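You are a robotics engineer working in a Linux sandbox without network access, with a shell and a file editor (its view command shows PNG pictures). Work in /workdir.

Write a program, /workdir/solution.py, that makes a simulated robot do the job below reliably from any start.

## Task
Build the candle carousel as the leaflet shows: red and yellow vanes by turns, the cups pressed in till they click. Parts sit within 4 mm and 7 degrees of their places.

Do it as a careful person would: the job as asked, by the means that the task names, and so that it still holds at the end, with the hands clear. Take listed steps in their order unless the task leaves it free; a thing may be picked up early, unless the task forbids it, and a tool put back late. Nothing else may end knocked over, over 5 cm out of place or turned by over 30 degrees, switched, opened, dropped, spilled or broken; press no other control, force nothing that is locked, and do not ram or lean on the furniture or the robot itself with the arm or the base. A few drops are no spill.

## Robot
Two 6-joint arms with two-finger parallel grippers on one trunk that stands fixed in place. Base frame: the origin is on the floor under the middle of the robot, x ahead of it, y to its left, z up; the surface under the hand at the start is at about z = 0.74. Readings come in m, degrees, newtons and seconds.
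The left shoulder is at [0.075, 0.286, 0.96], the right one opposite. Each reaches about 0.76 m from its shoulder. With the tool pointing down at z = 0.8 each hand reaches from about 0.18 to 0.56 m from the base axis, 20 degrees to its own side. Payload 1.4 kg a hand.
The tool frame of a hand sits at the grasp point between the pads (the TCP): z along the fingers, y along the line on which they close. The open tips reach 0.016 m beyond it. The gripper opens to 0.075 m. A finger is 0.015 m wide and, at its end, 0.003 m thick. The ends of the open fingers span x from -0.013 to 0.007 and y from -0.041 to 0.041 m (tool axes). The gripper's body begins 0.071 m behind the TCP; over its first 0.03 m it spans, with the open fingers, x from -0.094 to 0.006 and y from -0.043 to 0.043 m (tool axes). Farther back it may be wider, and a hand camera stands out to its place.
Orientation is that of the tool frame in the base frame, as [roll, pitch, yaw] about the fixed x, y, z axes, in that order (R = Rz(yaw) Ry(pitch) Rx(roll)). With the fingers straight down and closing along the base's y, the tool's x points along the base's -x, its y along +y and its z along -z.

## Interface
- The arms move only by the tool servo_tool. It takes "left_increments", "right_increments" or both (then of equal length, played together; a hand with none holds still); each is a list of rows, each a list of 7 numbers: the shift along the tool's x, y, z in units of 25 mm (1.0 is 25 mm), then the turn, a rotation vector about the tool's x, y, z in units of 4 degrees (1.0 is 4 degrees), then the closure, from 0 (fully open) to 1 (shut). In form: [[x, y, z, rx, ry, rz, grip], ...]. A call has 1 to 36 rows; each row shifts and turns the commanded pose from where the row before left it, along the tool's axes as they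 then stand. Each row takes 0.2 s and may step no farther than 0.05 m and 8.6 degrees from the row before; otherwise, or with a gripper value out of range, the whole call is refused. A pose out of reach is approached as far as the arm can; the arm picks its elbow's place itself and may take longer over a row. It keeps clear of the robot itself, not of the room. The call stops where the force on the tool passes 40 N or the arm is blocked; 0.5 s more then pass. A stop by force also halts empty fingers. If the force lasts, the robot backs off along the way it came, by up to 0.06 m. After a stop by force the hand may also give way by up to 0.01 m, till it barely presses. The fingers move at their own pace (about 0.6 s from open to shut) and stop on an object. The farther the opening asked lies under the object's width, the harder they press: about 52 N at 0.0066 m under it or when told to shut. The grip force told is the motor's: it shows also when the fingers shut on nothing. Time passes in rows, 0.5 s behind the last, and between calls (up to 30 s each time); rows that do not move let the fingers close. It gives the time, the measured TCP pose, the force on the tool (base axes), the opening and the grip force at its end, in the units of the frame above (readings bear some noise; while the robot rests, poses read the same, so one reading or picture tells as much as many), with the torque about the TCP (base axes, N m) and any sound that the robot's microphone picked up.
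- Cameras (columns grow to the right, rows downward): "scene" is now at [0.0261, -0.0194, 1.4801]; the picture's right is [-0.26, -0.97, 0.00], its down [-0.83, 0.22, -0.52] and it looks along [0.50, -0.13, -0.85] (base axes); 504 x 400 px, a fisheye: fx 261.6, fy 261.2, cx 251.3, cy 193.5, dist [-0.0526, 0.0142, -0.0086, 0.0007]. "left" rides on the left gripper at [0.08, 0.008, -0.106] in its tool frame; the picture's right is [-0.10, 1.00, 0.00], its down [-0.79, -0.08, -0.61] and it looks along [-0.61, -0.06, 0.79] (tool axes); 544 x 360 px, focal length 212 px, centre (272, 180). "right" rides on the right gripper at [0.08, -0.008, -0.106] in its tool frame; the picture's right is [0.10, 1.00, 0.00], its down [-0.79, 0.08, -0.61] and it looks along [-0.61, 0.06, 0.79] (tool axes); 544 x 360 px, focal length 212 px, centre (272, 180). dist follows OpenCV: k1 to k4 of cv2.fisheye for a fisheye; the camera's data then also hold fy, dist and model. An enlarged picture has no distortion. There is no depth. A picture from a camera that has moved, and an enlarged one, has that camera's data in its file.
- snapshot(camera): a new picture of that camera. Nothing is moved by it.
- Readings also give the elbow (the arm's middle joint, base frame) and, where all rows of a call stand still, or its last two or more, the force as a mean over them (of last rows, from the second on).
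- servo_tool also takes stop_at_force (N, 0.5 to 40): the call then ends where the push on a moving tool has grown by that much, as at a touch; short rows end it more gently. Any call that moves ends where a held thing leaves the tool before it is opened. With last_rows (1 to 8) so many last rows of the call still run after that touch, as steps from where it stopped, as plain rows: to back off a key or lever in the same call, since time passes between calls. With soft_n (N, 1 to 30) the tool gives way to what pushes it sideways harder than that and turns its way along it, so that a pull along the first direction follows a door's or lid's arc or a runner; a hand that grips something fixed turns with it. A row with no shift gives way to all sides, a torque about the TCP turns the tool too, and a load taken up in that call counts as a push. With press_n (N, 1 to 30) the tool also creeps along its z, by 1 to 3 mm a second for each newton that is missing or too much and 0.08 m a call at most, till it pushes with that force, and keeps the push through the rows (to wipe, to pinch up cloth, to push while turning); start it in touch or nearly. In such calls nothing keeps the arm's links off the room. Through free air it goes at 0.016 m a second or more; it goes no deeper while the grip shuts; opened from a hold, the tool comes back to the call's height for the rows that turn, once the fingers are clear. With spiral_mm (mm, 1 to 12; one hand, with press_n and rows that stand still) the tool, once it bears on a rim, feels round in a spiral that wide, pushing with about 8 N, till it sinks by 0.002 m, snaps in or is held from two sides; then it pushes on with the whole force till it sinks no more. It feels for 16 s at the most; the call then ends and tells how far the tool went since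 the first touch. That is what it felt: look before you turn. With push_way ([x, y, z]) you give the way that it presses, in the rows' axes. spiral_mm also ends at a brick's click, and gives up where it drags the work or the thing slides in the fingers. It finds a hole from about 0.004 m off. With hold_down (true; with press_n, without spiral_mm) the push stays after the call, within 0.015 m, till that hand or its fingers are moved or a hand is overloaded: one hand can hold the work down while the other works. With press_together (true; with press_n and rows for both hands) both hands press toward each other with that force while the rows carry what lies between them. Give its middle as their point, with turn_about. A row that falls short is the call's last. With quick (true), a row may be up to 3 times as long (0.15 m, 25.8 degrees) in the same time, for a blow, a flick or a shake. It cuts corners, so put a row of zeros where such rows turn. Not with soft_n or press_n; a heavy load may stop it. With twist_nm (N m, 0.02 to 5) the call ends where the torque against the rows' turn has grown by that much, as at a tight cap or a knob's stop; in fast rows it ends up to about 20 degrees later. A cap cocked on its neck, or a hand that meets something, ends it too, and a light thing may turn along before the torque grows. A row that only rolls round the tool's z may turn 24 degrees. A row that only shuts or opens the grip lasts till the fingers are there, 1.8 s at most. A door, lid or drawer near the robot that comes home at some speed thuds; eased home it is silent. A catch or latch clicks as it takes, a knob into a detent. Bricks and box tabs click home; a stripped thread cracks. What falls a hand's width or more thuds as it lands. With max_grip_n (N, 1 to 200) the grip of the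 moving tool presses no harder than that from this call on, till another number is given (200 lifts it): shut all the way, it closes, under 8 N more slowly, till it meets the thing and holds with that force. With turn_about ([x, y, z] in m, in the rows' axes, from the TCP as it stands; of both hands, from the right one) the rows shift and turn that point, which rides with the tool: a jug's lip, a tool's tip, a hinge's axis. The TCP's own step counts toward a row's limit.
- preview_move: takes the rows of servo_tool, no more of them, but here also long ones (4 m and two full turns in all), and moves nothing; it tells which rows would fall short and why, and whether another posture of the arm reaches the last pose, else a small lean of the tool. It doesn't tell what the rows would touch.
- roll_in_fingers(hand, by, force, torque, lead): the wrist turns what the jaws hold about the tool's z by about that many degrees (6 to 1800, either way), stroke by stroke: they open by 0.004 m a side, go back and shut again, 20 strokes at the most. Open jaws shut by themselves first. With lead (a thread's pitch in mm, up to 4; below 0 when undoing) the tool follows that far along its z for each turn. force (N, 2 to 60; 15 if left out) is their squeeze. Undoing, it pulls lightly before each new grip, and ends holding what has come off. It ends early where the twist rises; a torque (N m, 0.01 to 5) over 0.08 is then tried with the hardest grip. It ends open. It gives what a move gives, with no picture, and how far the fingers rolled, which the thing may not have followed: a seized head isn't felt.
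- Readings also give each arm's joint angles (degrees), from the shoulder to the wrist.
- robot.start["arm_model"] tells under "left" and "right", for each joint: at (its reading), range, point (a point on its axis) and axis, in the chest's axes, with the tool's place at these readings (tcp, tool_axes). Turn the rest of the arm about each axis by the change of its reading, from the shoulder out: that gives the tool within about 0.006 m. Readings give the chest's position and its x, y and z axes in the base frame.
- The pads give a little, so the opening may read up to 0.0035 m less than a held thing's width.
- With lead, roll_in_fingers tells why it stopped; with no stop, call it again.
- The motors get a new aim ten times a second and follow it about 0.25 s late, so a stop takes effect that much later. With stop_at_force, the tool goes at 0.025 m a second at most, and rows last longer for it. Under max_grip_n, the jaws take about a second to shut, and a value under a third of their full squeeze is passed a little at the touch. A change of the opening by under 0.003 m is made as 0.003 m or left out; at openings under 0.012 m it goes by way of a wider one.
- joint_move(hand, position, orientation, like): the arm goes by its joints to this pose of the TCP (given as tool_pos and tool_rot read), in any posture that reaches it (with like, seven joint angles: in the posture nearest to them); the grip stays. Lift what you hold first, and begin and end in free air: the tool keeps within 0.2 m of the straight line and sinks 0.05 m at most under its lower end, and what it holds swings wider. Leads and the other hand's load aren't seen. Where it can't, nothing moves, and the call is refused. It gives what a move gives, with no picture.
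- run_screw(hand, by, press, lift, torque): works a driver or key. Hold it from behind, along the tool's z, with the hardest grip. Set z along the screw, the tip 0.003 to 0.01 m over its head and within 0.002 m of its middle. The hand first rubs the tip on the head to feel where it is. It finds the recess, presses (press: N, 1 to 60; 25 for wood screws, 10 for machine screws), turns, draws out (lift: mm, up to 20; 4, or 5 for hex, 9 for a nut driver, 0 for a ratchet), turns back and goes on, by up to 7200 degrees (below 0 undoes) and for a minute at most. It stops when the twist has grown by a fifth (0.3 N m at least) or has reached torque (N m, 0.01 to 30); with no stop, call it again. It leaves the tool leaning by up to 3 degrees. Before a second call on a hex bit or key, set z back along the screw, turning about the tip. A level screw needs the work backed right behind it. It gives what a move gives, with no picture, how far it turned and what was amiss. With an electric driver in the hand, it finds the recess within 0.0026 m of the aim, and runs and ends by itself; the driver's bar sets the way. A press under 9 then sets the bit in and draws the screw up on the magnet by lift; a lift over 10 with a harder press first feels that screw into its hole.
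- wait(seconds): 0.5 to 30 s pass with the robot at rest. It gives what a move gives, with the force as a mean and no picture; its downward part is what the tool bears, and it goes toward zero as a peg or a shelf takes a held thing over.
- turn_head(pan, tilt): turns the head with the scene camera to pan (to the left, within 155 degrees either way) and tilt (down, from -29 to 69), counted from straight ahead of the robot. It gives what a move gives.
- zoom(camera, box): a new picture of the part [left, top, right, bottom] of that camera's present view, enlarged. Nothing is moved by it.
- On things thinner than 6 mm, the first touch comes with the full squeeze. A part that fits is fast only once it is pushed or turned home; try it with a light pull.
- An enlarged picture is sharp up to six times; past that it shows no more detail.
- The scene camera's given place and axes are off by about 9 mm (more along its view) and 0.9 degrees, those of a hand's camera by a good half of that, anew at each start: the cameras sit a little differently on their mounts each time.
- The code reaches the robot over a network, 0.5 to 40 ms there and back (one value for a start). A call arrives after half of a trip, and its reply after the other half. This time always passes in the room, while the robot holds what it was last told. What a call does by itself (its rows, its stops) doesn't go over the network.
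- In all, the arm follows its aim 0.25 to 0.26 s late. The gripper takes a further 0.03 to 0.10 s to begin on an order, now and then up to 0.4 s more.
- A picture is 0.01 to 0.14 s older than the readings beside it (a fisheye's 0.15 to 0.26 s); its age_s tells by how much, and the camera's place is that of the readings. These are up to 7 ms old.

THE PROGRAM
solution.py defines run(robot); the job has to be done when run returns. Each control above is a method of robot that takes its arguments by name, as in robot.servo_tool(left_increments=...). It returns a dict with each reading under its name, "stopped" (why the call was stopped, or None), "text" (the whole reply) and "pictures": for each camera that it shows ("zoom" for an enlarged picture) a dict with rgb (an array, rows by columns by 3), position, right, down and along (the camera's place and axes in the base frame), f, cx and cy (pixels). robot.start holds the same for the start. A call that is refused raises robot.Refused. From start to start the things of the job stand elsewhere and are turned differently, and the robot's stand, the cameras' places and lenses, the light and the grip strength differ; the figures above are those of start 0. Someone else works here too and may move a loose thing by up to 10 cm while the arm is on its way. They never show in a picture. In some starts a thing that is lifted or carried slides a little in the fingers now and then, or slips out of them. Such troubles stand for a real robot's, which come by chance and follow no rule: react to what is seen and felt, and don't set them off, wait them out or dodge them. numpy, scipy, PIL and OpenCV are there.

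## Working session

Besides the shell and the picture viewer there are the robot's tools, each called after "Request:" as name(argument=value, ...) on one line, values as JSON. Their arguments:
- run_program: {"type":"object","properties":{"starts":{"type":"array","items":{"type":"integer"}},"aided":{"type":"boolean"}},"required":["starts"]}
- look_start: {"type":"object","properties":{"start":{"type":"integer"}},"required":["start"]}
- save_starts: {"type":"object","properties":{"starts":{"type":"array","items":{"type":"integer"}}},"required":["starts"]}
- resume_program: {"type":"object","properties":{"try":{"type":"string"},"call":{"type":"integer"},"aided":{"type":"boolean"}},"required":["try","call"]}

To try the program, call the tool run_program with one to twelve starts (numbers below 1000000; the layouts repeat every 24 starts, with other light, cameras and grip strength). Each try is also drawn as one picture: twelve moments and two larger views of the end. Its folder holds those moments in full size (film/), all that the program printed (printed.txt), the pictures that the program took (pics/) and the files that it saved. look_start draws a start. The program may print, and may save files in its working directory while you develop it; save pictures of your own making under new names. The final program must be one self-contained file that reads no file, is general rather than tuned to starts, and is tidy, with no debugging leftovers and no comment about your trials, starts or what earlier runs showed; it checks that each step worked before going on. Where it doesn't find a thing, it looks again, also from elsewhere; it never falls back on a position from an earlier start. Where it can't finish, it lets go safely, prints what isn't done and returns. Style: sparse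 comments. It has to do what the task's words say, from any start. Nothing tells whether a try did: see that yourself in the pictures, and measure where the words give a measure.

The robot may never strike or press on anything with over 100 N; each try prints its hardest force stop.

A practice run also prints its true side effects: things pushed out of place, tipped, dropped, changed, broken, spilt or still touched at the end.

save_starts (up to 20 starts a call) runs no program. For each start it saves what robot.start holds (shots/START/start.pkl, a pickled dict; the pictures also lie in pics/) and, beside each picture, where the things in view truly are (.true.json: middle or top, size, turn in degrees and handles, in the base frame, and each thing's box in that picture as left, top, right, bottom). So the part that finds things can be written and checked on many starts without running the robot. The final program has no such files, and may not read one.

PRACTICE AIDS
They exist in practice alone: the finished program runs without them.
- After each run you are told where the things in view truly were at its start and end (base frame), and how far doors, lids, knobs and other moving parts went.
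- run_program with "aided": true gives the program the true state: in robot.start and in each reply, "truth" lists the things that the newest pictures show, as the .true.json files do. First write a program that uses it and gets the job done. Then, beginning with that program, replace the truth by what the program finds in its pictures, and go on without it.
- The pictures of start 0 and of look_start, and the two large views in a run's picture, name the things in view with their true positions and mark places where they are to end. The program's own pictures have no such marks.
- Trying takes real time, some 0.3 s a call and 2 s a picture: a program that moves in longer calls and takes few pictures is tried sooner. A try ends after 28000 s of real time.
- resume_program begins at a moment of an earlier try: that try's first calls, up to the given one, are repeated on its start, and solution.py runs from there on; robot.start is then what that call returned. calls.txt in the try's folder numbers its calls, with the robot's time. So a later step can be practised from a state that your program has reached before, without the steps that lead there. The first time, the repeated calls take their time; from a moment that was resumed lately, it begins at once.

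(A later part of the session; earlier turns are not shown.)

```bash
cd /workdir && cat src/k_moves.py src/l_job.py dev/rec.py dev/x_main.py dev/build.py dev/ed.py dev/show.py dev/world.py dev/t_route.py
```

```text
# ---------------------------------------------------------------- taking, handing over, fitting

class Socket:
    def __init__(self, parent, seat, depth):
        self.parent, self.seat, self.depth = parent, seat, depth * MM

    def pose(self):
        return self.parent.pose @ self.seat

    def rim(self):
        """Points on the part and the parent around where they meet."""
        return apply(self.pose(), np.vstack([box_around([0, 0, self.depth + z], [0.005, 0.005, 0.001]) for z in (0.003, 0.01)]))

    def misfit(self, thing):
        """How far the thing is beside and above its seat in mm, and how far it is turned from it in degrees."""
        T = inv(self.pose()) @ thing.pose
        turned = np.degrees(np.linalg.norm(log_rot(T[:3, :3]))) if thing.kind.family == "vane" else angle(T[:3, 2], UP)
        return np.hypot(*T[:2, 3]) / MM, T[2, 3] / MM, turned


SOCKETS = {"turntable": ("base", [shift(z=26 * MM)], 72), "pumpkin": ("turntable", around(41, 0.8, 3), 11.2),
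           "cup": ("base", around(96.1, 9.3, 3), 10.7), "candle": ("cup", [shift(z=18.6 * MM)], 16),
           "hub": ("turntable", [shift(z=175.2 * MM)], 16), "vane": ("hub", around(20.6, 2.4, 6), 14.2)}


def go(cell, arm, T):
    """Takes the hand to the pose, with the other one out of the way."""
    if not cell.other(arm).load:
        cell.park(cell.other(arm))
    arm.travel(arm.model.joints_for(T))


def come_to(arm, tool):
    """From BACK before the pose, puts the open fingers round the part."""
    arm.reach(tool @ shift(z=-0.042), (2, 1.5, 4), tool[:3, :3], 3)
    arm.glide(tool, 0.016)
    arm.reach(tool, (1.2, 1.2, 1.5), tool[:3, :3], 4)
    note("at grasp", gap(tool, arm.pose()) * MD)  #D


def close_on(stance, thing):
    arm = stance.arm
    arm.set_opening(0, max_grip_n=45 if thing.name == "cup" else 25)
    note("closed", thing.name, arm.opening / MM, stance.width / MM, arm.squeeze)  #D
    if arm.opening < stance.width - 0.007:
        raise Trouble(f"the fingers missed the {thing.name}")
    arm.load, arm.hold, arm.width = thing, stance.hold, stance.width
    thing.state, thing.parent, thing.socket, thing.holder = "held", None, None, None


def let_go(arm, opening):
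    arm.load = None
    arm.set_opening(opening)
    arm.glide(arm.pose() @ shift(z=-BACK), 0.02)


def take(cell, stance):
    arm, thing = stance.arm, stance.target
    arm.asked, planned = stance.opening, thing.pose
    go(cell, arm, stance.tool @ shift(z=-BACK))
    look_closer(cell, arm, thing)
    if np.linalg.norm(thing.middle() - apply(planned, thing.shape.centre)) > 0.012 or angle(thing.pose[:3, 2], planned[:3, 2]) > 8:
        return
    tool = thing.pose @ inv(planned) @ stance.tool
    come_to(arm, tool)
    lying = inv(tool) @ thing.pose
    close_on(stance, thing)
    arm.glide(shift(z=0.03) @ arm.pose(), 0.012)
    look_at_load(cell, arm, lying)


def hand_over(cell, giving, taking):
    giver, taker, thing = giving.arm, taking.arm, giving.arm.load
    go(cell, giver, giving.tool)
    taker.asked = taking.opening
    go(cell, taker, thing.pose @ inv(taking.hold) @ shift(z=-BACK))
    if observe(cell, [taker, giver], {thing: spread(2.5, 3)}, whole_of(thing))[0] < 0.35:
        raise Trouble(f"the {thing.name} isn't where it should be in the fingers")
    come_to(taker, thing.pose @ inv(taking.hold))
    close_on(taking, thing)
    let_go(giver, giving.opening)
    cell.park(giver)
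    look_at_load(cell, taker)


def above(arm, socket, height):
    """The tool pose at which the load is so high above its seat."""
    seat, part = socket.pose() @ shift(z=height), arm.load.pose
    if arm.load.kind.family != "vane":
        seat = frame(seat[:3, 3], swing(part[:3, 2], seat[:3, 2]) @ part[:3, :3])
    return seat @ inv(arm.hold)


def sight_socket(cell, arm, lookout, socket, looseness=1.0):
    thing, parent = arm.load, socket.parent
    focus = np.vstack([whole_of(thing), apply(socket.pose(), box_around([0, 0, socket.depth], [0.05, 0.05, 0.02]))])
    scores = observe(cell, [arm, lookout], {parent: standing(parent), thing: in_fingers(arm, looseness)}, focus)
    note("misfit", *socket.misfit(thing))  #D
    if min(scores) < 0.3:
        raise Trouble(f"the {(thing if scores[0] > scores[1] else parent).name} doesn't show where it should")


def line_up(arm, socket, gap_mm, tolerance):
    """Brings the load's foot so far over the socket's rim."""
    seated = arm.model.joints_for(above(arm, socket, 0))
    if arm.model.room(seated) < 1 or arm.clearance(seated, arm.width, mate=False)[0] < 0.5 * MM:
        raise Trouble(f"the {arm.load.name} can't be fitted as it is held")
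    done = arm.reach(above(arm, socket, socket.depth + gap_mm * MM), (tolerance, tolerance, 1.5), point=arm.hold[:3, 3])
    note("over", done, *socket.misfit(arm.load))  #D


def enter(arm, socket):
    """Lowers the load's foot lightly past the rim; tells whether it went in."""
    for sunk in (2, 5, 5):
        arm.step(above(arm, socket, socket.depth - sunk * MM), arm.hold[:3, 3])
        note("enter", *socket.misfit(arm.load), "F", arm.force, "lag", (arm.lag() - arm.free_lag) / MM)  #D
        if socket.misfit(arm.load)[1] < socket.depth / MM - 3.5:
            return True
    return False


def drive_home(arm, socket):
    """Lowers the load to its seat and pushes; a cup, till it clicks."""
    thing = arm.load
    arm.play(arm.line(shift(z=-socket.misfit(thing)[1] * MM - MM) @ arm.aim, 0.005))
    note("down", *socket.misfit(thing), "F", arm.force, "lag", (arm.lag() - arm.free_lag) / MM)  #D
    rest = arm.aim
    for force in (6, 12, 18, 24, 30) if thing.name == "cup" else (3,):
        arm.bear(rest, force)
        note("bear", force, *socket.misfit(thing), "F", arm.force)  #D
        if "click" in arm.cell.reply["text"]:
            break
    arm.play(arm.line(rest, 0.012))
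    note("rest", *socket.misfit(thing), "F", arm.force, "lag", (arm.lag() - arm.free_lag) / MM)  #D


def sits(thing, socket):
    beside, high, turned = socket.misfit(thing)
    return beside < 2.5 and abs(high) < 2.5 and turned < 6


def fit(cell, stance):
    arm, socket, thing = stance.arm, stance.target, stance.arm.load
    go(cell, arm, shift(z=socket.depth + HOVER) @ stance.tool)
    line_up(arm, socket, 14, 2)
    lookout = post_lookout(cell, arm, socket.rim(), [thing, socket.parent])
    sight_socket(cell, arm, lookout, socket)
    line_up(arm, socket, 9, 1.2)
    for _ in range(4):
        line_up(arm, socket, 5, 0.8)
        sight_socket(cell, arm, lookout, socket, 0.5)
        line_up(arm, socket, 2, 0.5)
        if enter(arm, socket):
            drive_home(arm, socket)
            sight_socket(cell, arm, lookout, socket)
            if sits(thing, socket):
                break
        arm.ease()
        arm.glide(shift(z=socket.depth + 0.009 - socket.misfit(thing)[1] * MM) @ arm.pose(), 0.012)
    else:
        raise Trouble(f"the {thing.name} doesn't go into its place")
    thing.state, thing.parent, thing.socket = "set", socket.parent, socket
    let_go(arm, stance.opening)
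    scores = observe(cell, [arm, lookout], {socket.parent: standing(socket.parent), thing: spread(2, 3)}, whole_of(thing))
    note("final", *socket.misfit(thing), true_of(thing.name, thing.middle()))  #D
    if scores[1] < 0.3 or not sits(thing, socket):
        cell.things.remove(thing)
        raise Trouble(f"the {thing.name} didn't stay in its place")
    T = inv(socket.pose()) @ thing.pose
    thing.seat = socket.seat @ turn("z", heading(T[:, 0]))
    thing.pose = socket.parent.pose @ thing.seat


# ---------------------------------------------------------------- the job

def free_sockets(cell, kind):
    """The empty places for that kind; red and yellow vanes go by turns."""
    parent_name, seats, depth = SOCKETS[kind.family]
    taken = [t for t in cell.named(kind.family, "set")]
    sockets = []
    for parent in cell.named(parent_name):
        for i, seat in enumerate(seats):
            here = [t for t in taken if t.parent is parent]
            slots = [int(np.argmin([np.abs(t.socket.seat - s).max() for s in seats])) for t in here]
            by_turns = kind.family != "vane" or all((i - k) % 2 == (t.kind is not kind) for k, t in zip(slots, here))
            if parent.state in ("set", "scenery") and i not in slots and by_turns:
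                sockets.append(Socket(parent, seat, depth))
    return sockets


def advance(cell, kind):
    """Does the next thing toward fitting a part of that kind."""
    things = cell.named(kind.name, "held") or cell.named(kind.name, "loose")
    if not things:
        raise Trouble(f"no {kind.name} is to be seen")
    route = best_route(cell, things, free_sockets(cell, kind))
    if route[0] == np.inf:
        raise Trouble(f"there is no way to bring the {kind.name} to its place")
    cost, start, meeting, end = route
    note("ROUTE", kind.name, cost, start.arm.hand, start.cost, inv(start.hold)[:3, 3] / MM, "meet" if meeting else "", end.arm.hand, end.cost, inv(end.hold)[:3, 3] / MM, "lean", angle(start.tool[:3, 2], -UP), angle(end.tool[:3, 2], -UP))  #D
    if things[0].state == "loose":
        take(cell, start)
    elif meeting:
        hand_over(cell, *meeting)
    else:
        fit(cell, end)
        review(cell)


def recover(cell):
    """Backs the hands off, finds out what they still hold, and looks at the table afresh."""
    for arm in cell.arms:
        if arm.load:
            arm.ease()
            arm.play(arm.line(shift(z=0.03) @ arm.aim, 0.01))
            try:
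                look_at_load(cell, arm)
            except Trouble:
                cell.things.remove(arm.load)
                arm.load = None
        if not arm.load and not cell.parked(arm):
            arm.set_opening(arm.opening + SPARES[1])
            arm.play(arm.line(arm.aim @ shift(z=-0.03), 0.01))
    review(cell)


def build(cell):
    for kind in KINDS.values():
        troubles = 0
        while len(cell.named(kind.name, "set")) < kind.count and troubles < 4:
            try:
                checkpoint(cell, kind.name)  #D
                advance(cell, kind)
            except Trouble as trouble:
                print(trouble)
                note("TROUBLE", trouble)  #D
                troubles += 1
                recover(cell)
        if troubles >= 4:
            return
import pickle, time, os, copy
np.set_printoptions(precision=1,suppress=True,linewidth=190,floatmode='fixed')
MD=np.array([1000]*3+[57.3]*3)
LOG=[]; SHOTS=[]; TAP=[]
def fmt(x):
    if isinstance(x,(float,np.floating)): return '%.2f'%x
    if isinstance(x,np.ndarray): return '['+' '.join(('%.2f' if np.abs(x).max()<1.001 else '%.1f')%v for v in x.ravel())+']'
    return str(x)
def note(*a,shot=None):
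    t=TAP[0] if TAP else None
    s='%s %s '%(t.n if t else '', '%.0f'%t.last['time_s'] if t else '')+' '.join(fmt(x) for x in a)
    if shot and t:
        for k,p in enumerate({id(x.picture):x.picture for x in shot}.values()):
            im=np.clip(p.rgb,0,255).astype(np.uint8)
            for x in shot:
                if x.picture is p and len(x.points):
                    x.pull(1.0); u=x.picture.project(apply(x.relative(),x.points))
                    for v,q in zip(u,x.support): cv2.circle(im,tuple(np.round(v*16).astype(int).tolist()),10,(0,255,0) if q>0.3 else (0,80,255),-1,cv2.LINE_AA,4)
            if p.size[0]>p.size[1]*1.4: im=im[::-1,::-1]
            cv2.imwrite('o%04d_%d.jpg'%(t.n,k),im[...,::-1])
    if t: open('log.txt','a').write(s+'\n')
    else: print(s)
class Tap:
    """records replies"""
    def __init__(s,robot,keep=False): s.r=robot; s.start=robot.start; s.Refused=robot.Refused; s.P=[]; s.L=[]; s.truth=robot.start.get('truth'); s.last=robot.start; s.n=0; s.keep=keep; TAP[:]=[s]
    def __getattr__(s,name):
        def f(**kw):
            r=getattr(s.r,name)(**kw); s.n+=1
            if r.get('truth'): s.truth=r['truth']
            if 'left_tool_pos' in r: s.last=r
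            st={k:v for k,v in s.last.items() if k not in('pictures','arm_model','truth')}
            if s.keep:
                for c,p in (r.get('pictures') or {}).items(): s.P.append((kw.get('camera',c),p,st,r.get('truth')))
            s.L.append((name,kw,st,r.get('text'),s.n,r.get('truth')))
            odd=[l for l in (r.get('text') or '').split('\n') if l and not l.startswith(('time_s','left_','right_','chest','head pan','left joints allow','right joints allow'))]
            if odd and name not in('zoom','snapshot'): note('TEXT',name,' | '.join(odd))
            return r
        return f
    def save(s,**more): pickle.dump(dict(P=s.P,L=s.L,start=s.start,**more),open('data.pkl','wb'))
def shapes(): return [BASE,LEAFLET]+[b[0] for b in BOARDS]+[k.shape for k in KINDS.values()]
class _P(pickle.Pickler):
    def persistent_id(s,o):
        if isinstance(o,Tap): return ('tap',)
        if isinstance(o,Kind): return ('kind',o.name)
        if isinstance(o,Shape):
            k=[i for i,x in enumerate(shapes()) if x is o]
            return ('shape',k[0]) if k else ('none',)
        if isinstance(o,Sight): return ('none',)
        if isinstance(o,type) and globals().get(o.__name__) is o and o.__name__!='Rotation': return ('class',o.__name__)
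class _U(pickle.Unpickler):
    def persistent_load(s,p): return {'tap':lambda:TAP[0] if TAP else None,'kind':lambda:KINDS[p[1]],'shape':lambda:shapes()[p[1]],'none':lambda:None,'class':lambda:globals()[p[1]]}[p[0]]()
def checkpoint(cell,label=""):
    if not TAP: return
    cell.call("wait",seconds=.5); cell.reply={k:v for k,v in cell.reply.items() if k!="pictures"}
    n=TAP[0].n; _P(open('ck%04d.pkl'%n,'wb')).dump((n,cell)); note('CHECKPOINT',n,label)
def restore(path):
    n,cell=_U(open(path,'rb')).load()
    if TAP: TAP[0].n=n
    return cell
def resumed(robot):
    """the checkpoint whose time and readings match robot.start"""
    import glob,json
    if robot.start.get('time_s',0)<1: return None
    for f in open('/workdir/dev/resume.txt').read().split():
        f=glob.glob('/workdir/runs/%s*/ck%04d.pkl'%(f.split(':')[0],int(f.split(':')[1])))[0]; c=restore(f)
        if all(np.abs(np.array(c.reply[h+'_tool_pos'])-robot.start[h+'_tool_pos']).max()<.001 for h in HANDS) and abs(c.reply['time_s']-robot.start['time_s'])<35: return c
    raise Exception('no checkpoint')
def true_of(name,near):
    t=min([x for x in TAP[0].truth or [] if name.split()[-1] in x['name']],key=lambda x:np.linalg.norm(np.array(x['centre'])-near),default=None)
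    return t and (t['centre'],t['tilt'],t['yaw'],t['foot_top_z'])
def keep(what,*things):
    if not TAP: return
    saved=[(p,p.rgb) for t in things for p in (t if isinstance(t,list) else [t]) if isinstance(p,Picture)]; c=things[0]; look,rep=c.look,c.reply; c.look=None; c.reply={k:v for k,v in rep.items() if k!='pictures'}
    for p,rgb in saved: p.rgb=rgb.astype(np.float16)
    _P(open('k%04d_%s.pkl'%(TAP[0].n,what),'wb')).dump(things); c.look,c.reply=look,rep
    for p,rgb in saved: p.rgb=rgb
def kept(path):
    things=_U(open(path,'rb')).load()
    for t in things:
        for p in (t if isinstance(t,list) else [t]):
            if isinstance(p,Picture): p.rgb=p.rgb.astype(np.float32)
    return things
def run(robot):
    robot=Tap(robot); c=resumed(robot); t0=time.process_time()
    try:
        if not c:
            c=Cell(robot); review(c)
            for a in c.arms: calibrate(c,a)
        build(c)
        print({k:len(c.named(k,'set')) for k in KINDS},'cpu %d'%(time.process_time()-t0))
    finally: robot.save()
import sys,glob
s=''.join(open(f).read() for f in sorted(glob.glob('/workdir/src/*.py')))
for f in sys.argv[1:]: s+='\n\n'+open(f).read()
open('/workdir/solution.py','w').write(s); compile(s,'solution.py','exec'); print(s.count('\n'),'lines')
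def sub(f,a,b,n=1):
    import glob
    f=glob.glob('/workdir/src/%s_*.py'%f)[0] if len(f)==1 else f
    s=open(f).read(); assert a in s,(f,a); open(f,'w').write(s.replace(a,b) if n==0 else s.replace(a,b,n))
def block(f,start,end,new):
    """replace from `start` up to (not including) `end`; end=None: to the file's end"""
    import glob
    f=glob.glob('/workdir/src/%s_*.py'%f)[0] if len(f)==1 else f
    s=open(f).read(); i=s.index(start); j=len(s) if end is None else s.index(end,i+1); open(f,'w').write(s[:i]+new+s[j:])
import sys,glob
sys.path.insert(0,'/workdir/dev')
from mont import mont
run=glob.glob('/workdir/runs/%s*'%sys.argv[1])[0]; cols=int(sys.argv[2]); sc=float(sys.argv[3])
fs=[f for n in sys.argv[4:] for f in sorted(glob.glob('%s/o%04d_%s.jpg'%(run,int(n.split('_')[0]),n.split('_')[1] if '_' in n else '*')))]
mont(fs,'/tmp/m.png',cols,sc)
from replay import *
import time
load(globals(),'y')
def world(run):
    """offline cell with the survey done (cached)"""
    d=data(run); c=Cell(Replay(d)); review(c)
    for a in c.arms: a.q=np.array([62.0 * a.side, -12, 0, -20, 0, 0])
    return c
from world import *
for run in sys.argv[1:]:
    c=world(run); print(run)
    for kind in KINDS.values():
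        for n in range(kind.count):
            t0=time.time(); r=best_route(c,c.named(kind.name,'loose'),free_sockets(c,kind))
            if r[0]==np.inf: print('  ',kind.name,'NONE',[[len(takes(a,t)) for a in c.arms] for t in c.named(kind.name,'loose')],'%.1fs'%(time.time()-t0)); break
            cost,s,m,e=r; t=s.target; so=e.target
            print('  %s %.1f: %s %.1f%s -> %s %s %.1f h%d lean %d %.1fs'%(kind.name,cost,s.arm.hand,s.cost,'H' if t.holder else '','meet %.1f'%m[0].cost if m else '',e.arm.hand,e.cost,heading(so.pose()[:3,3]-c.base.pose[:3,3]+1e-9)%360,angle(e.tool[:3,2],-UP),time.time()-t0))
            t.state,t.parent,t.socket,t.seat,t.holder='set',so.parent,so,so.seat,None; t.pose=so.pose()
```

```bash
cd /workdir && python3 dev/build.py dev/rec.py dev/x_main.py && ls runs && cat dev/resume.txt 2>/dev/null; df -h /workdir | tail -1; nproc
```

```text
2266 lines
002_start1
003_start0
004_start0
005_start0
006_start0
006_start1
006_start5
006_start9
007_start0
008_start0
009_start0
009_start3
009_start6
010_start3
011_start0
012_start10
012_start11
012_start2
012_start3
012_start4
012_start5
012_start6
012_start7
012_start8
012_start9
013_start11
013_start2
013_start3
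013_start6
013_start7
013_start8
014_start1
014_start4
015_start6
015_start8
016_start0
017_start2
017_start3
/dev/vda        252G  2.3G   79G   3% /
2
```

View /workdir/start0/pics/000_scene.png

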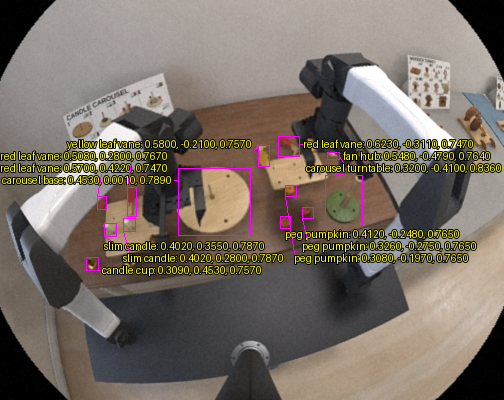

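Request:
run_program(starts=[1,2,3,8], aided=true)

```text
start 1: the program crashed; ended at 427 s after 383 calls; force stops 0; side effects: none; picture: runs/018_start1/film.png
truly, at the start (base frame, m): carousel base middle [0.485, -0.026, 0.789], turned -101.0 degrees; carousel turntable middle [0.312, -0.461, 0.836], turned 31.0 degrees; peg pumpkin middle [0.326, -0.304, 0.765], turned 83.0 degrees; slim candle middle [0.431, 0.341, 0.787], turned -88.0 degrees; peg pumpkin middle [0.291, -0.213, 0.765], turned 126.0 degrees; slim candle middle [0.433, 0.266, 0.787], turned -88.0 degrees; peg pumpkin middle [0.357, -0.218, 0.765], turned 12.0 degrees; slim candle middle [0.436, 0.191, 0.787], turned -88.0 degrees; fan hub middle [0.453, -0.501, 0.764], turned 160.0 degrees; red leaf vane middle [0.551, 0.382, 0.751], turned -39.0 degrees; yellow leaf vane middle [0.542, 0.195, 0.767], turned 2.0 degrees; red leaf vane middle [0.54, 0.27, 0.767], turned 2.0 degrees; yellow leaf vane middle [0.616, -0.262, 0.766], turned -17.0 degrees; red leaf vane middle [0.594, -0.334, 0.766], turned -17.0 degrees; candle cup middle [0.27, 0.423, 0.757], turned 172.0 degrees; candle cup middle [0.282, 0.315, 0.757], turned -106.0 degrees
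truly, at the end (base frame, m): carousel base middle [0.485, -0.026, 0.789], turned -101.0 degrees; carousel turntable middle [0.485, -0.026, 0.862], turned -179.0 degrees; peg pumpkin middle [0.521, -0.005, 0.793], turned 75.0 degrees; slim candle middle [0.431, 0.341, 0.787], turned -88.0 degrees; peg pumpkin middle [0.45, -0.006, 0.793], turned 157.0 degrees; slim candle middle [0.433, 0.266, 0.787], turned -88.0 degrees; peg pumpkin middle [0.486, -0.067, 0.793], turned 10.0 degrees; slim candle middle [0.436, 0.191, 0.787], turned -88.0 degrees; fan hub middle [0.453, -0.501, 0.764], turned 160.0 degrees; red leaf vane middle [0.551, 0.382, 0.751], turned -39.0 degrees; yellow leaf vane middle [0.542, 0.195, 0.767], turned 2.0 degrees; red leaf vane middle [0.54, 0.27, 0.767], turned 2.0 degrees; yellow leaf vane middle [0.616, -0.262, 0.766], turned -17.0 degrees; red leaf vane middle [0.594, -0.334, 0.766], turned -17.0 degrees; yellow leaf vane middle [0.573, -0.406, 0.766], turned -17.0 degrees; candle cup middle [0.27, 0.423, 0.757], turned 172.0 degrees
the right hand was stopped (it met something)
the right hand was stopped (it met something)
the left hand was stopped (it met something)
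the left hand was stopped (it met something)
the left hand was stopped (it met something)
Traceback (most recent call last):
  File "solution.py", line 2164, in build
    advance(cell, kind)
    ~~~~~~~^^^^^^^^^^^^
  File "solution.py", line 2137, in advance
    fit(cell, end)
    ~~~^^^^^^^^^^^
  File "solution.py", line 2094, in fit
    let_go(arm, stance.opening)
    ~~~~~~^^^^^^^^^^^^^^^^^^^^^
  File "solution.py", line 1985, in let_go
    arm.glide(arm.pose() @ shift(z=-BACK), 0.02)
    ~~~~~~~~~^^^^^^^^^^^^^^^^^^^^^^^^^^^^^^^^^^^
  File "solution.py", line 1084, in glide
    self.step(between(start, T, (i + 1) / n))
    ~~~~~~~~~^^^^^^^^^^^^^^^^^^^^^^^^^^^^^^^^
  File "solution.py", line 1067, in step
    raise Trouble(f"the {self.hand} hand was stopped ({why})")
<run_path>.Trouble: the left hand was stopped (it met something)

During handling of the above exception, another exception occurred:

Traceback (most recent call last):
  File "solution.py", line 2264, in run
    build(c)
    ~~~~~^^^
  File "solution.py", line 2169, in build
    recover(cell)
    ~~~~~~~^^^^^^
  File "solution.py", line 2155, in recover
    review(cell)
    ~~~~~~^^^^^^
  File "solution.py", line 1498, in review
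    follow_carousel(cell)
    ~~~~~~~~~~~~~~~^^^^^^
  File "solution.py", line 1482, in follow_carousel
    thing.seat = thing.socket.seat @ turn("z", heading((inv(thing.socket.seat) @ thing.seat)[:, 0]))
                                                        ~~~~~~~~~~~~~~~~~~~~~~~^~~~~~~~~~~~
ValueError: matmul: Input operand 1 does not have enough dimensions (has 0, gufunc core with signature (n?,k),(k,m?)->(n?,m?) requires 1)

start 2: the program crashed; ended at 422 s after 342 calls; force stops 0; side effects: none; picture: runs/018_start2/film.png
truly, at the start (base frame, m): carousel base middle [0.454, 0.032, 0.789], turned -102.0 degrees; carousel turntable middle [0.303, -0.405, 0.836], turned 156.0 degrees; peg pumpkin middle [0.265, -0.103, 0.765], turned 81.0 degrees; slim candle middle [0.465, 0.422, 0.787], turned -101.0 degrees; peg pumpkin middle [0.428, -0.4, 0.765], turned -65.0 degrees; slim candle middle [0.451, 0.348, 0.787], turned -101.0 degrees; peg pumpkin middle [0.287, -0.172, 0.765], turned 149.0 degrees; slim candle middle [0.437, 0.275, 0.787], turned -101.0 degrees; fan hub middle [0.379, -0.198, 0.764], turned -104.0 degrees; red leaf vane middle [0.553, 0.494, 0.755], turned -113.0 degrees; yellow leaf vane middle [0.541, 0.255, 0.767], turned -10.0 degrees; red leaf vane middle [0.555, 0.328, 0.767], turned -10.0 degrees; yellow leaf vane middle [0.718, -0.095, 0.747], turned 27.0 degrees; red leaf vane middle [0.569, -0.25, 0.766], turned 0.0 degrees; yellow leaf vane middle [0.724, -0.316, 0.747], turned -48.0 degrees; candle cup middle [0.305, 0.403, 0.757], turned 1.0 degrees
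truly, at the end (base frame, m): carousel base middle [0.454, 0.032, 0.789], turned -102.0 degrees; carousel turntable middle [0.454, 0.032, 0.862], turned -17.0 degrees; peg pumpkin middle [0.465, 0.071, 0.793], turned 113.0 degrees; slim candle middle [0.465, 0.422, 0.787], turned -101.0 degrees; peg pumpkin middle [0.414, 0.022, 0.793], turned -37.0 degrees; slim candle middle [0.451, 0.348, 0.787], turned -101.0 degrees; peg pumpkin middle [0.482, 0.002, 0.793], turned 162.0 degrees; slim candle middle [0.437, 0.275, 0.787], turned -101.0 degrees; fan hub middle [0.379, -0.198, 0.764], turned -104.0 degrees; red leaf vane middle [0.553, 0.494, 0.755], turned -113.0 degrees; yellow leaf vane middle [0.541, 0.255, 0.767], turned -10.0 degrees; red leaf vane middle [0.555, 0.328, 0.767], turned -10.0 degrees; yellow leaf vane middle [0.718, -0.095, 0.747], turned 27.0 degrees; red leaf vane middle [0.569, -0.25, 0.766], turned 0.0 degrees; yellow leaf vane middle [0.724, -0.316, 0.747], turned -48.0 degrees; candle cup middle [0.518, 0.103, 0.766], turned -137.0 degrees
the turntable isn't where it was
the left hand was stopped (it met something)
Traceback (most recent call last):
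  File "solution.py", line 2164, in build
    advance(cell, kind)
    ~~~~~~~^^^^^^^^^^^^
  File "solution.py", line 2137, in advance
    fit(cell, end)
    ~~~^^^^^^^^^^^
  File "solution.py", line 2094, in fit
    let_go(arm, stance.opening)
    ~~~~~~^^^^^^^^^^^^^^^^^^^^^
  File "solution.py", line 1985, in let_go
    arm.glide(arm.pose() @ shift(z=-BACK), 0.02)
    ~~~~~~~~~^^^^^^^^^^^^^^^^^^^^^^^^^^^^^^^^^^^
  File "solution.py", line 1084, in glide
    self.step(between(start, T, (i + 1) / n))
    ~~~~~~~~~^^^^^^^^^^^^^^^^^^^^^^^^^^^^^^^^
  File "solution.py", line 1067, in step
    raise Trouble(f"the {self.hand} hand was stopped ({why})")
<run_path>.Trouble: the left hand was stopped (it met something)

During handling of the above exception, another exception occurred:

Traceback (most recent call last):
  File "solution.py", line 2264, in run
    build(c)
    ~~~~~^^^
  File "solution.py", line 2169, in build
    recover(cell)
    ~~~~~~~^^^^^^
  File "solution.py", line 2155, in recover
    review(cell)
    ~~~~~~^^^^^^
  File "solution.py", line 1498, in review
    follow_carousel(cell)
    ~~~~~~~~~~~~~~~^^^^^^
  File "solution.py", line 1482, in follow_carousel
    thing.seat = thing.socket.seat @ turn("z", heading((inv(thing.socket.seat) @ thing.seat)[:, 0]))
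                                                        ~~~~~~~~~~~~~~~~~~~~~~~^~~~~~~~~~~~
ValueError: matmul: Input operand 1 does not have enough dimensions (has 0, gufunc core with signature (n?,k),(k,m?)->(n?,m?) requires 1)

start 3: the program ran to its end; ended at 407 s after 369 calls; force stops 0; side effects: none; picture: runs/018_start3/film.png
truly, at the start (base frame, m): carousel base middle [0.482, 0.086, 0.789], turned -59.0 degrees; carousel turntable middle [0.374, -0.323, 0.836], turned 85.0 degrees; peg pumpkin middle [0.718, -0.291, 0.765], turned 107.0 degrees; slim candle middle [0.452, 0.455, 0.787], turned -90.0 degrees; peg pumpkin middle [0.506, -0.361, 0.765], turned 105.0 degrees; slim candle middle [0.452, 0.38, 0.787], turned -90.0 degrees; peg pumpkin middle [0.397, -0.183, 0.765], turned -175.0 degrees; slim candle middle [0.452, 0.305, 0.787], turned -90.0 degrees; fan hub middle [0.319, -0.137, 0.764], turned 47.0 degrees; red leaf vane middle [0.505, 0.574, 0.747], turned 161.0 degrees; yellow leaf vane middle [0.558, 0.305, 0.767], turned 0.0 degrees; red leaf vane middle [0.558, 0.38, 0.767], turned 0.0 degrees; yellow leaf vane middle [0.619, -0.125, 0.766], turned 0.0 degrees; red leaf vane middle [0.619, -0.2, 0.766], turned 0.0 degrees; yellow leaf vane middle [0.638, -0.381, 0.747], turned 12.0 degrees; candle cup middle [0.328, 0.498, 0.757], turned -178.0 degrees
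truly, at the end (base frame, m): carousel base middle [0.482, 0.086, 0.789], turned -59.0 degrees; carousel turntable middle [0.482, 0.086, 0.862], turned 96.0 degrees; peg pumpkin middle [0.441, 0.082, 0.793], turned 136.0 degrees; slim candle middle [0.452, 0.455, 0.787], turned -90.0 degrees; peg pumpkin middle [0.506, 0.053, 0.793], turned 153.0 degrees; slim candle middle [0.452, 0.38, 0.787], turned -90.0 degrees; peg pumpkin middle [0.463, -0.09, 0.755], turned -149.0 degrees; slim candle middle [0.452, 0.305, 0.787], turned -90.0 degrees; fan hub middle [0.319, -0.137, 0.764], turned 47.0 degrees; red leaf vane middle [0.505, 0.574, 0.747], turned 161.0 degrees; yellow leaf vane middle [0.558, 0.305, 0.767], turned 0.0 degrees; red leaf vane middle [0.558, 0.38, 0.767], turned 0.0 degrees; yellow leaf vane middle [0.619, -0.125, 0.766], turned 0.0 degrees; red leaf vane middle [0.619, -0.2, 0.766], turned 0.0 degrees; yellow leaf vane middle [0.638, -0.381, 0.747], turned 12.0 degrees; candle cup middle [0.328, 0.498, 0.757], turned -178.0 degrees
the pumpkin doesn't go into its place
the right arm was stopped on its way (stopped in row 5 (right hand): the held thing left the tool; the commanded pose is now the measured one)
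the right hand was stopped (it met something)
the left hand was stopped (out of reach)
{'turntable': 1, 'pumpkin': 2, 'cup': 0, 'candle': 0, 'hub': 0, 'red vane': 0, 'yellow vane': 0} cpu 85

start 8: the program crashed; ended at 49 s after 40 calls; force stops 0; side effects: none; picture: runs/018_start8/film.png
truly, at the start (base frame, m): carousel base middle [0.487, -0.004, 0.789], turned -88.0 degrees; carousel turntable middle [0.38, -0.453, 0.836], turned -12.0 degrees; peg pumpkin middle [0.505, -0.225, 0.775], turned -90.0 degrees; slim candle middle [0.514, 0.337, 0.787], turned -84.0 degrees; peg pumpkin middle [0.404, -0.2, 0.765], turned -163.0 degrees; slim candle middle [0.522, 0.263, 0.787], turned -84.0 degrees; peg pumpkin middle [0.539, -0.452, 0.765], turned 108.0 degrees; slim candle middle [0.529, 0.188, 0.787], turned -84.0 degrees; fan hub middle [0.308, -0.237, 0.764], turned -118.0 degrees; red leaf vane middle [0.529, 0.479, 0.747], turned 27.0 degrees; yellow leaf vane middle [0.635, 0.199, 0.767], turned 6.0 degrees; red leaf vane middle [0.627, 0.274, 0.767], turned 6.0 degrees; yellow leaf vane middle [0.701, -0.135, 0.747], turned 104.0 degrees; red leaf vane middle [0.724, -0.247, 0.747], turned 33.0 degrees; yellow leaf vane middle [0.756, -0.388, 0.748], turned -137.0 degrees; candle cup middle [0.471, 0.383, 0.756], turned 62.0 degrees
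truly, at the end (base frame, m): carousel base middle [0.403, 0.007, 0.789], turned -87.0 degrees; carousel turntable middle [0.38, -0.453, 0.836], turned -12.0 degrees; peg pumpkin middle [0.505, -0.225, 0.775], turned -90.0 degrees; peg pumpkin middle [0.404, -0.2, 0.765], turned -163.0 degrees; peg pumpkin middle [0.539, -0.452, 0.765], turned 108.0 degrees; slim candle middle [0.529, 0.188, 0.787], turned -84.0 degrees; fan hub middle [0.308, -0.237, 0.764], turned -118.0 degrees; red leaf vane middle [0.529, 0.479, 0.747], turned 27.0 degrees; yellow leaf vane middle [0.635, 0.199, 0.767], turned 6.0 degrees; yellow leaf vane middle [0.701, -0.135, 0.747], turned 104.0 degrees; red leaf vane middle [0.724, -0.247, 0.747], turned 33.0 degrees; yellow leaf vane middle [0.756, -0.388, 0.748], turned -137.0 degrees; candle cup middle [0.419, 0.309, 0.756], turned -36.0 degrees; candle cup middle [0.337, 0.207, 0.757], turned -63.0 degrees; pumpkin rack middle [0.54, -0.3, 0.751], turned -90.0 degrees; candle rack middle [0.539, 0.265, 0.751], turned -84.0 degrees
Traceback (most recent call last):
  File "solution.py", line 2263, in run
    for a in c.arms: calibrate(c,a)
                     ~~~~~~~~~^^^^^
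  File "solution.py", line 1587, in calibrate
    raise Trouble(f"the {arm.hand} camera doesn't show the base")
<run_path>.Trouble: the left camera doesn't show the base
```

```bash
cd /workdir && cut -c1-230 runs/018_start1/log.txt
```

```text
62 88 CHECKPOINT 62 turntable
62 88 ROUTE turntable 1.32 right 0.68 [0.0 1.5 121.3]  right 0.64 [-1.5 0.0 121.3] lean 50.26 50.00
64 91 closer turntable 0.68 [-1.3 -4.1 4.2 -1.1 0.1 -0.4]
69 96 at grasp [0.51 -0.77 -0.16 0.47 -0.26 0.23]
70 98 closed turntable 18.20 20.40 22.20
74 100 load 0.67 [-3.3 0.9 -2.3 -0.2 0.1 0.2] 18.20
75 101 CHECKPOINT 75 turntable
75 101 ROUTE turntable 0.21 right 0.00 [-0.2 2.1 117.3]  right 0.21 [-0.2 2.1 117.3] lean 51.10 50.13
80 110 over True 1.56 87.02 0.13
84 115 observe ['base', 'turntable'] [0.00 0.62 0.88 0.72] 1 [1.3 -0.9 0.1 0.4 0.2 0.1] [-0.4 -1.4 0.4 -0.4 -0.1 -0.0] cam [-0.68 0.47 0.27 0.01 -0.00 -0.08]
84 115 misfit 2.10 85.93 0.76
90 120 over True 0.92 79.66 0.28
92 122 over True 0.39 76.87 0.28
94 122 observe ['base', 'turntable'] [0.00 0.64 0.85 0.72] 2 [0.31 -0.27 0.70 0.16 0.04 -0.56] [0.11 -0.15 -0.00 -0.04 -0.07 -0.09] cam [-0.29 0.41 0.60 -0.03 -0.04 -0.05]
94 122 misfit 0.26 76.16 0.51
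100 127 over False 0.62 74.15 0.53
101 127 enter 0.84 74.57 0.51 F [-2.0 0.4 -1.6] lag [4.0 -3.2 -1.7]
102 128 enter 6.77 73.77 1.19 F [0.5 0.4 1.6] lag [0.1 -5.9 -8.4]
104 130 TROUBLE the right hand was stopped (it met something)
109 134 load 0.59 [2.3 -0.8 -2.8 -0.3 2.1 -0.5] 17.90
114 138 carousel [0.76] [0.46 -0.03] [49.1, 149.3]
115 139 CHECKPOINT 115 turntable
115 139 ROUTE turntable 0.21 right 0.00 [-0.0 1.9 116.9]  right 0.21 [-0.0 1.9 116.9] lean 49.49 52.54
122 146 over True 1.06 85.39 0.34
126 151 observe ['base', 'turntable'] [0.00 0.59 0.88 0.72] 1 [-0.0 0.8 1.2 0.0 -0.0 0.1] [0.04 0.05 -0.01 0.05 -0.12 0.08] cam [-1.2 0.3 1.8 -0.2 0.1 -0.1]
126 151 misfit 1.67 84.41 0.24
129 154 over True 0.39 80.33 0.14
130 155 over True 0.63 77.83 0.14
132 155 observe ['base', 'turntable'] [0.00 0.63 0.84 0.74] 1 [-0.6 1.0 0.5 0.1 0.1 -0.1] [-0.17 0.12 -0.00 0.03 0.02 -0.07] cam [-1.3 0.5 1.7 -0.2 0.1 -0.1]
132 155 misfit 0.77 77.37 0.02
138 160 over False 0.61 73.01 0.31
139 161 enter 0.58 72.82 0.42 F [1.00 -0.40 -0.80] lag [-1.2 5.2 5.8]
140 161 enter 0.60 69.56 0.66 F [-0.80 0.10 -0.90] lag [-1.3 4.7 3.3]
141 162 enter 0.80 67.00 0.92 F [0.40 0.00 -0.10] lag [-1.5 4.5 3.3]
142 165 down 2.71 3.71 1.36 F [0.9 0.6 -1.4] lag [-2.8 4.3 -1.1]
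143 167 bear 3 1.99 -0.23 1.02 F [0.2 -0.6 2.2]
144 168 rest 2.79 0.99 1.25 F [-0.90 0.30 -0.80] lag [-3.4 5.2 1.6]
146 168 observe ['base', 'turntable'] [0.81 0.64 0.83 0.68] 0 [1.7 -1.3 -1.1 -0.3 -0.1 0.3] [-0.6 -1.1 -0.4 -0.8 0.5 0.1] cam [-0.19 -0.72 -0.68 -0.35 -0.12 -0.05]
146 168 misfit 0.67 1.72 0.62
152 172 observe ['base', 'turntable'] [0.86 0.62 0.82 0.68] 0 [-0.40 0.34 -0.67 -0.13 0.09 -0.03] [-0.45 0.34 -0.96 0.13 0.83 0.31] cam [-0.2 -0.1 -1.2 -0.4 -0.0 -0.1]
152 172 final 0.66 1.42 0.22 ([0.486, -0.026, 0.862], 0, 179.0, [0.766, 0.957])
158 180 carousel [0.76 0.73] [0.47 -0.03] [49.1, 149.6]
159 182 CHECKPOINT 159 pumpkin
159 182 ROUTE pumpkin 1.31 right 0.54 [-1.0 -5.7 33.9]  right 0.77 [-5.8 0.0 33.9] lean 39.92 39.85
161 187 closer pumpkin 0.58 [-0.1 -1.8 1.4 -1.2 0.2 0.8]
167 196 at grasp [-0.18 0.05 -0.68 -0.37 0.27 0.03]
168 198 closed pumpkin 32.00 32.60 22.30
172 200 load 0.49 [-0.2 0.6 0.8 -1.8 2.7 0.1] 32.00
173 202 CHECKPOINT 173 pumpkin
173 202 ROUTE pumpkin 0.58 right 0.00 [-1.7 -7.9 34.0]  right 0.58 [-1.7 -7.9 34.0] lean 39.02 42.64
176 205 over True 1.26 24.48 0.25
180 211 observe ['turntable', 'pumpkin'] [0.51 0.51 0.58 0.71] 1 [-1.3 -0.2 2.0 0.1 0.5 0.1] [-0.2 -0.3 1.0 3.0 -1.0 0.3] cam [0.2 1.2 0.6 -0.0 0.1 0.0]
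180 211 misfit 0.86 22.74 3.35
182 214 over True 0.59 19.51 0.09
185 216 over True 0.45 14.87 0.40
187 216 observe ['turntable', 'pumpkin'] [0.49 0.54 0.60 0.64] 1 [0.01 -0.06 -0.11 -0.21 -0.10 -0.19] [-0.16 -0.23 -0.14 0.25 0.40 -0.07] cam [0.2 1.6 -0.1 -0.2 0.1 -0.1]
187 216 misfit 0.47 14.69 0.95
187 216 over True 0.47 14.69 0.95
188 218 enter 3.23 15.22 0.29 F [-0.80 0.00 1.00] lag [-1.0 -2.3 -3.0]
189 219 enter 5.64 11.78 1.02 F [-2.0 -1.6 6.1] lag [-6.0 -4.5 -8.3]
191 220 TROUBLE the right hand was stopped (it met something)
196 225 load 0.55 [1.2 -0.3 -1.2 0.3 2.7 -0.6] 32.00
201 229 carousel [0.75 0.70] [0.47 -0.03] [49.2, 150.2]
201 229 changed red vane 0.77
201 229 changed yellow vane 0.76
201 229 changed yellow vane 0.85
201 229 changed hub 0.99
204 233 CHECKPOINT 204 pumpkin
204 233 ROUTE pumpkin 0.66 right 0.00 [-1.4 -5.3 33.1]  right 0.66 [-1.4 -5.3 33.1] lean 37.21 41.41
208 237 over True 0.52 24.14 0.50
212 242 observe ['turntable', 'pumpkin'] [0.50 0.52 0.63 0.70] 2 [-1.3 -0.6 2.1 0.7 0.2 -0.4] [-0.0 1.5 -0.0 2.6 -0.2 0.1] cam [-0.6 0.2 1.1 -0.1 0.1 -0.3]
212 242 misfit 2.98 22.82 1.59
213 244 over True 1.41 21.50 0.78
215 245 over True 0.65 16.76 0.39
217 245 observe ['turntable', 'pumpkin'] [0.48 0.56 0.61 0.69] 0 [-0.19 0.07 -0.03 -0.01 0.03 0.01] [0.29 -0.21 0.18 0.00 -0.02 -0.33] cam [-0.82 -0.07 0.97 -0.06 0.15 -0.21]
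217 245 misfit 1.17 16.96 0.45
223 250 over False 0.57 13.51 0.21
224 251 enter 0.78 9.78 0.21 F [-0.80 -0.60 0.00] lag [0.94 0.33 0.24]
225 252 enter 0.77 5.76 0.38 F [-0.40 -0.20 -0.40] lag [1.5 0.2 0.6]
226 253 down 0.54 1.00 0.30 F [0.20 -0.80 0.40] lag [0.5 -0.3 -1.3]
227 254 bear 3 0.22 -0.22 0.41 F [1.2 -0.5 4.1]
228 255 rest 0.70 0.29 0.38 F [-0.6 0.0 1.8] lag [0.18 -0.08 -0.62]
230 255 observe ['turntable', 'pumpkin'] [0.39 0.63 0.58 0.68] 1 [0.39 0.45 -0.32 0.43 0.26 0.43] [0.04 -0.15 -0.08 -0.54 0.01 -0.06] cam [0.0 0.0 1.5 -0.1 0.4 -0.2]
230 255 misfit 0.19 0.83 0.99
236 259 observe ['turntable', 'pumpkin'] [0.44 0.69 0.59 0.68] 2 [0.29 -0.02 0.58 -0.27 -0.43 -0.31] [0.50 0.21 0.89 0.52 -0.62 -0.10] cam [0.4 -0.4 2.0 0.0 0.4 -0.1]
236 259 final 0.32 0.95 0.20 ([0.485, -0.067, 0.793], 0, 9.0, [0.768, 0.818])
242 268 carousel [0.77 0.72 0.64] [0.47 -0.03] [49.2, 150.6]
245 274 CHECKPOINT 245 pumpkin
245 274 ROUTE pumpkin 1.37 left 0.61 [1.2 6.8 32.8]  left 0.76 [-6.9 0.0 32.8] lean 49.98 50.14
247 282 closer pumpkin 0.54 [-1.3 -2.7 2.9 0.5 -0.3 -0.4]
256 293 at grasp [1.8 -1.9 4.6 -0.1 -0.3 -0.2]
257 294 closed pumpkin 30.80 32.60 21.10
259 296 TROUBLE the left hand was stopped (it met something)
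262 298 load 0.56 [-3.4 0.5 -2.9 -0.6 0.7 -0.2] 30.80
266 298 carousel [0.83 0.76 0.63] [0.46 -0.03] [49.2, 150.6]
266 298 changed candle 0.27
266 298 changed candle 0.99
266 298 changed cup 1.00
266 298 changed cup 1.00
270 301 CHECKPOINT 270 pumpkin
270 301 ROUTE pumpkin 1.16 left 0.00 [1.0 7.1 28.3]  left 1.16 [1.0 7.1 28.3] lean 48.69 50.81
277 310 over True 0.69 24.09 0.73
281 316 observe ['turntable', 'pumpkin'] [0.55 0.62 0.53 0.74] 1 [-1.5 0.1 2.4 -0.2 0.1 -0.7] [-0.2 -0.2 0.6 -2.2 0.1 0.1] cam [-0.62 -0.29 0.17 -0.17 -0.22 0.18]
281 316 misfit 1.82 22.88 1.62
284 319 over True 0.33 20.88 0.76
288 322 over True 0.53 17.19 0.38
290 322 observe ['turntable', 'pumpkin'] [0.55 0.60 0.52 0.76] 1 [-0.68 0.09 -0.41 0.00 0.03 -0.12] [-0.19 0.32 -0.20 0.24 0.16 -0.02] cam [-1.0 -0.4 -0.5 -0.2 -0.2 0.2]
290 322 misfit 0.51 17.38 0.11
293 325 over True 0.12 12.18 0.28
294 326 enter 0.55 10.11 0.39 F [0.80 0.50 0.40] lag [-8.4 2.1 -2.8]
295 326 enter 0.27 4.84 0.22 F [-1.00 0.00 0.90] lag [-8.4 2.2 -1.6]
296 327 down 0.19 0.57 0.39 F [-0.40 0.20 0.70] lag [-8.9 2.1 -3.1]
297 328 bear 3 0.60 -0.71 0.50 F [0.1 0.1 3.5]
298 329 rest 0.50 0.03 0.68 F [-0.40 0.50 0.40] lag [-8.4 2.9 -2.5]
300 329 observe ['turntable', 'pumpkin'] [0.46 0.49 0.47 0.74] 0 [0.38 -0.41 -0.19 -0.51 -0.58 -0.59] [0.26 -0.19 0.19 -0.22 -0.44 -0.25] cam [-0.97 0.26 -0.45 -0.26 -0.21 0.11]
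300 329 misfit 0.74 0.96 0.48
306 334 observe ['turntable', 'pumpkin'] [0.49 0.61 0.47 0.65] 0 [0.3 1.0 0.6 0.7 0.6 0.6] [0.1 0.5 1.0 0.2 0.9 -0.1] cam [-0.19 0.53 -0.83 0.09 -0.26 0.13]
306 334 final 0.91 0.77 0.51 ([0.45, -0.006, 0.793], 0, 158.0, [0.768, 0.818])
312 344 carousel [0.76 0.68 0.63 0.68] [0.47 -0.03] [49.2, 151.2]
312 344 changed candle 0.27
312 344 changed candle 0.98
316 348 CHECKPOINT 316 pumpkin
316 348 ROUTE pumpkin 1.97 left 0.66 [0.0 6.9 32.8]  left 1.30 [-6.9 0.0 32.8] lean 49.97 50.09
318 356 closer pumpkin 0.52 [-1.8 -2.5 3.0 0.7 0.4 -0.9]
323 364 at grasp [-0.63 0.81 -0.38 0.17 0.05 0.14]
324 366 closed pumpkin 30.80 32.60 21.00
328 369 TROUBLE the left hand was stopped (it met something)
331 372 load 0.58 [0.0 -0.1 -0.8 0.7 1.9 -0.3] 30.80
335 372 carousel [0.72 0.66 0.63 0.69] [0.46 -0.03] [49.1, 151.2]
335 372 changed cup 0.90
336 374 CHECKPOINT 336 pumpkin
336 374 ROUTE pumpkin 0.72 left 0.00 [-0.3 7.4 32.1]  left 0.72 [-0.3 7.4 32.1] lean 48.12 52.01
343 387 over False 1.61 27.22 0.24
347 393 observe ['turntable', 'pumpkin'] [0.56 0.56 0.59 0.57] 2 [-1.6 0.4 1.7 -0.2 -0.2 -0.5] [0.3 1.8 0.8 -2.0 0.3 -0.3] cam [-2.3 2.0 -0.6 -0.3 -0.5 -0.1]
347 393 misfit 1.57 25.80 2.04
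353 398 over True 0.94 19.74 0.13
358 402 over True 0.80 16.34 0.11
360 402 observe ['turntable', 'pumpkin'] [0.56 0.59 0.56 0.44] 2 [0.47 0.55 -0.08 -0.03 -0.03 0.32] [0.16 0.19 -0.17 0.43 0.24 -0.26] cam [-1.5 2.2 -0.7 -0.3 -0.4 -0.0]
360 402 misfit 1.39 16.24 0.44
362 405 over True 0.28 13.46 0.42
363 406 enter 1.48 12.83 0.48 F [0.40 0.50 0.70] lag [2.4 8.7 -3.7]
364 406 enter 1.22 6.25 0.32 F [0.60 0.60 0.60] lag [3.2 8.3 -3.7]
365 407 down 1.03 0.37 0.42 F [-0.2 0.0 1.7] lag [2.8 8.3 -5.0]
366 408 bear 3 1.25 -0.06 0.32 F [0.6 0.4 3.6]
367 409 rest 0.76 0.49 0.40 F [-0.4 0.0 1.8] lag [2.9 9.3 -5.1]
369 409 observe ['turntable', 'pumpkin'] [0.44 0.46 0.51 0.47] 2 [-0.9 -0.3 0.3 -0.4 0.4 1.3] [-0.5 -1.1 0.5 -1.9 0.3 -0.3] cam [-2.2 1.5 -0.3 -0.3 -0.4 0.1]
369 409 misfit 1.93 1.06 1.81
373 414 TROUBLE the left hand was stopped (it met something)
```

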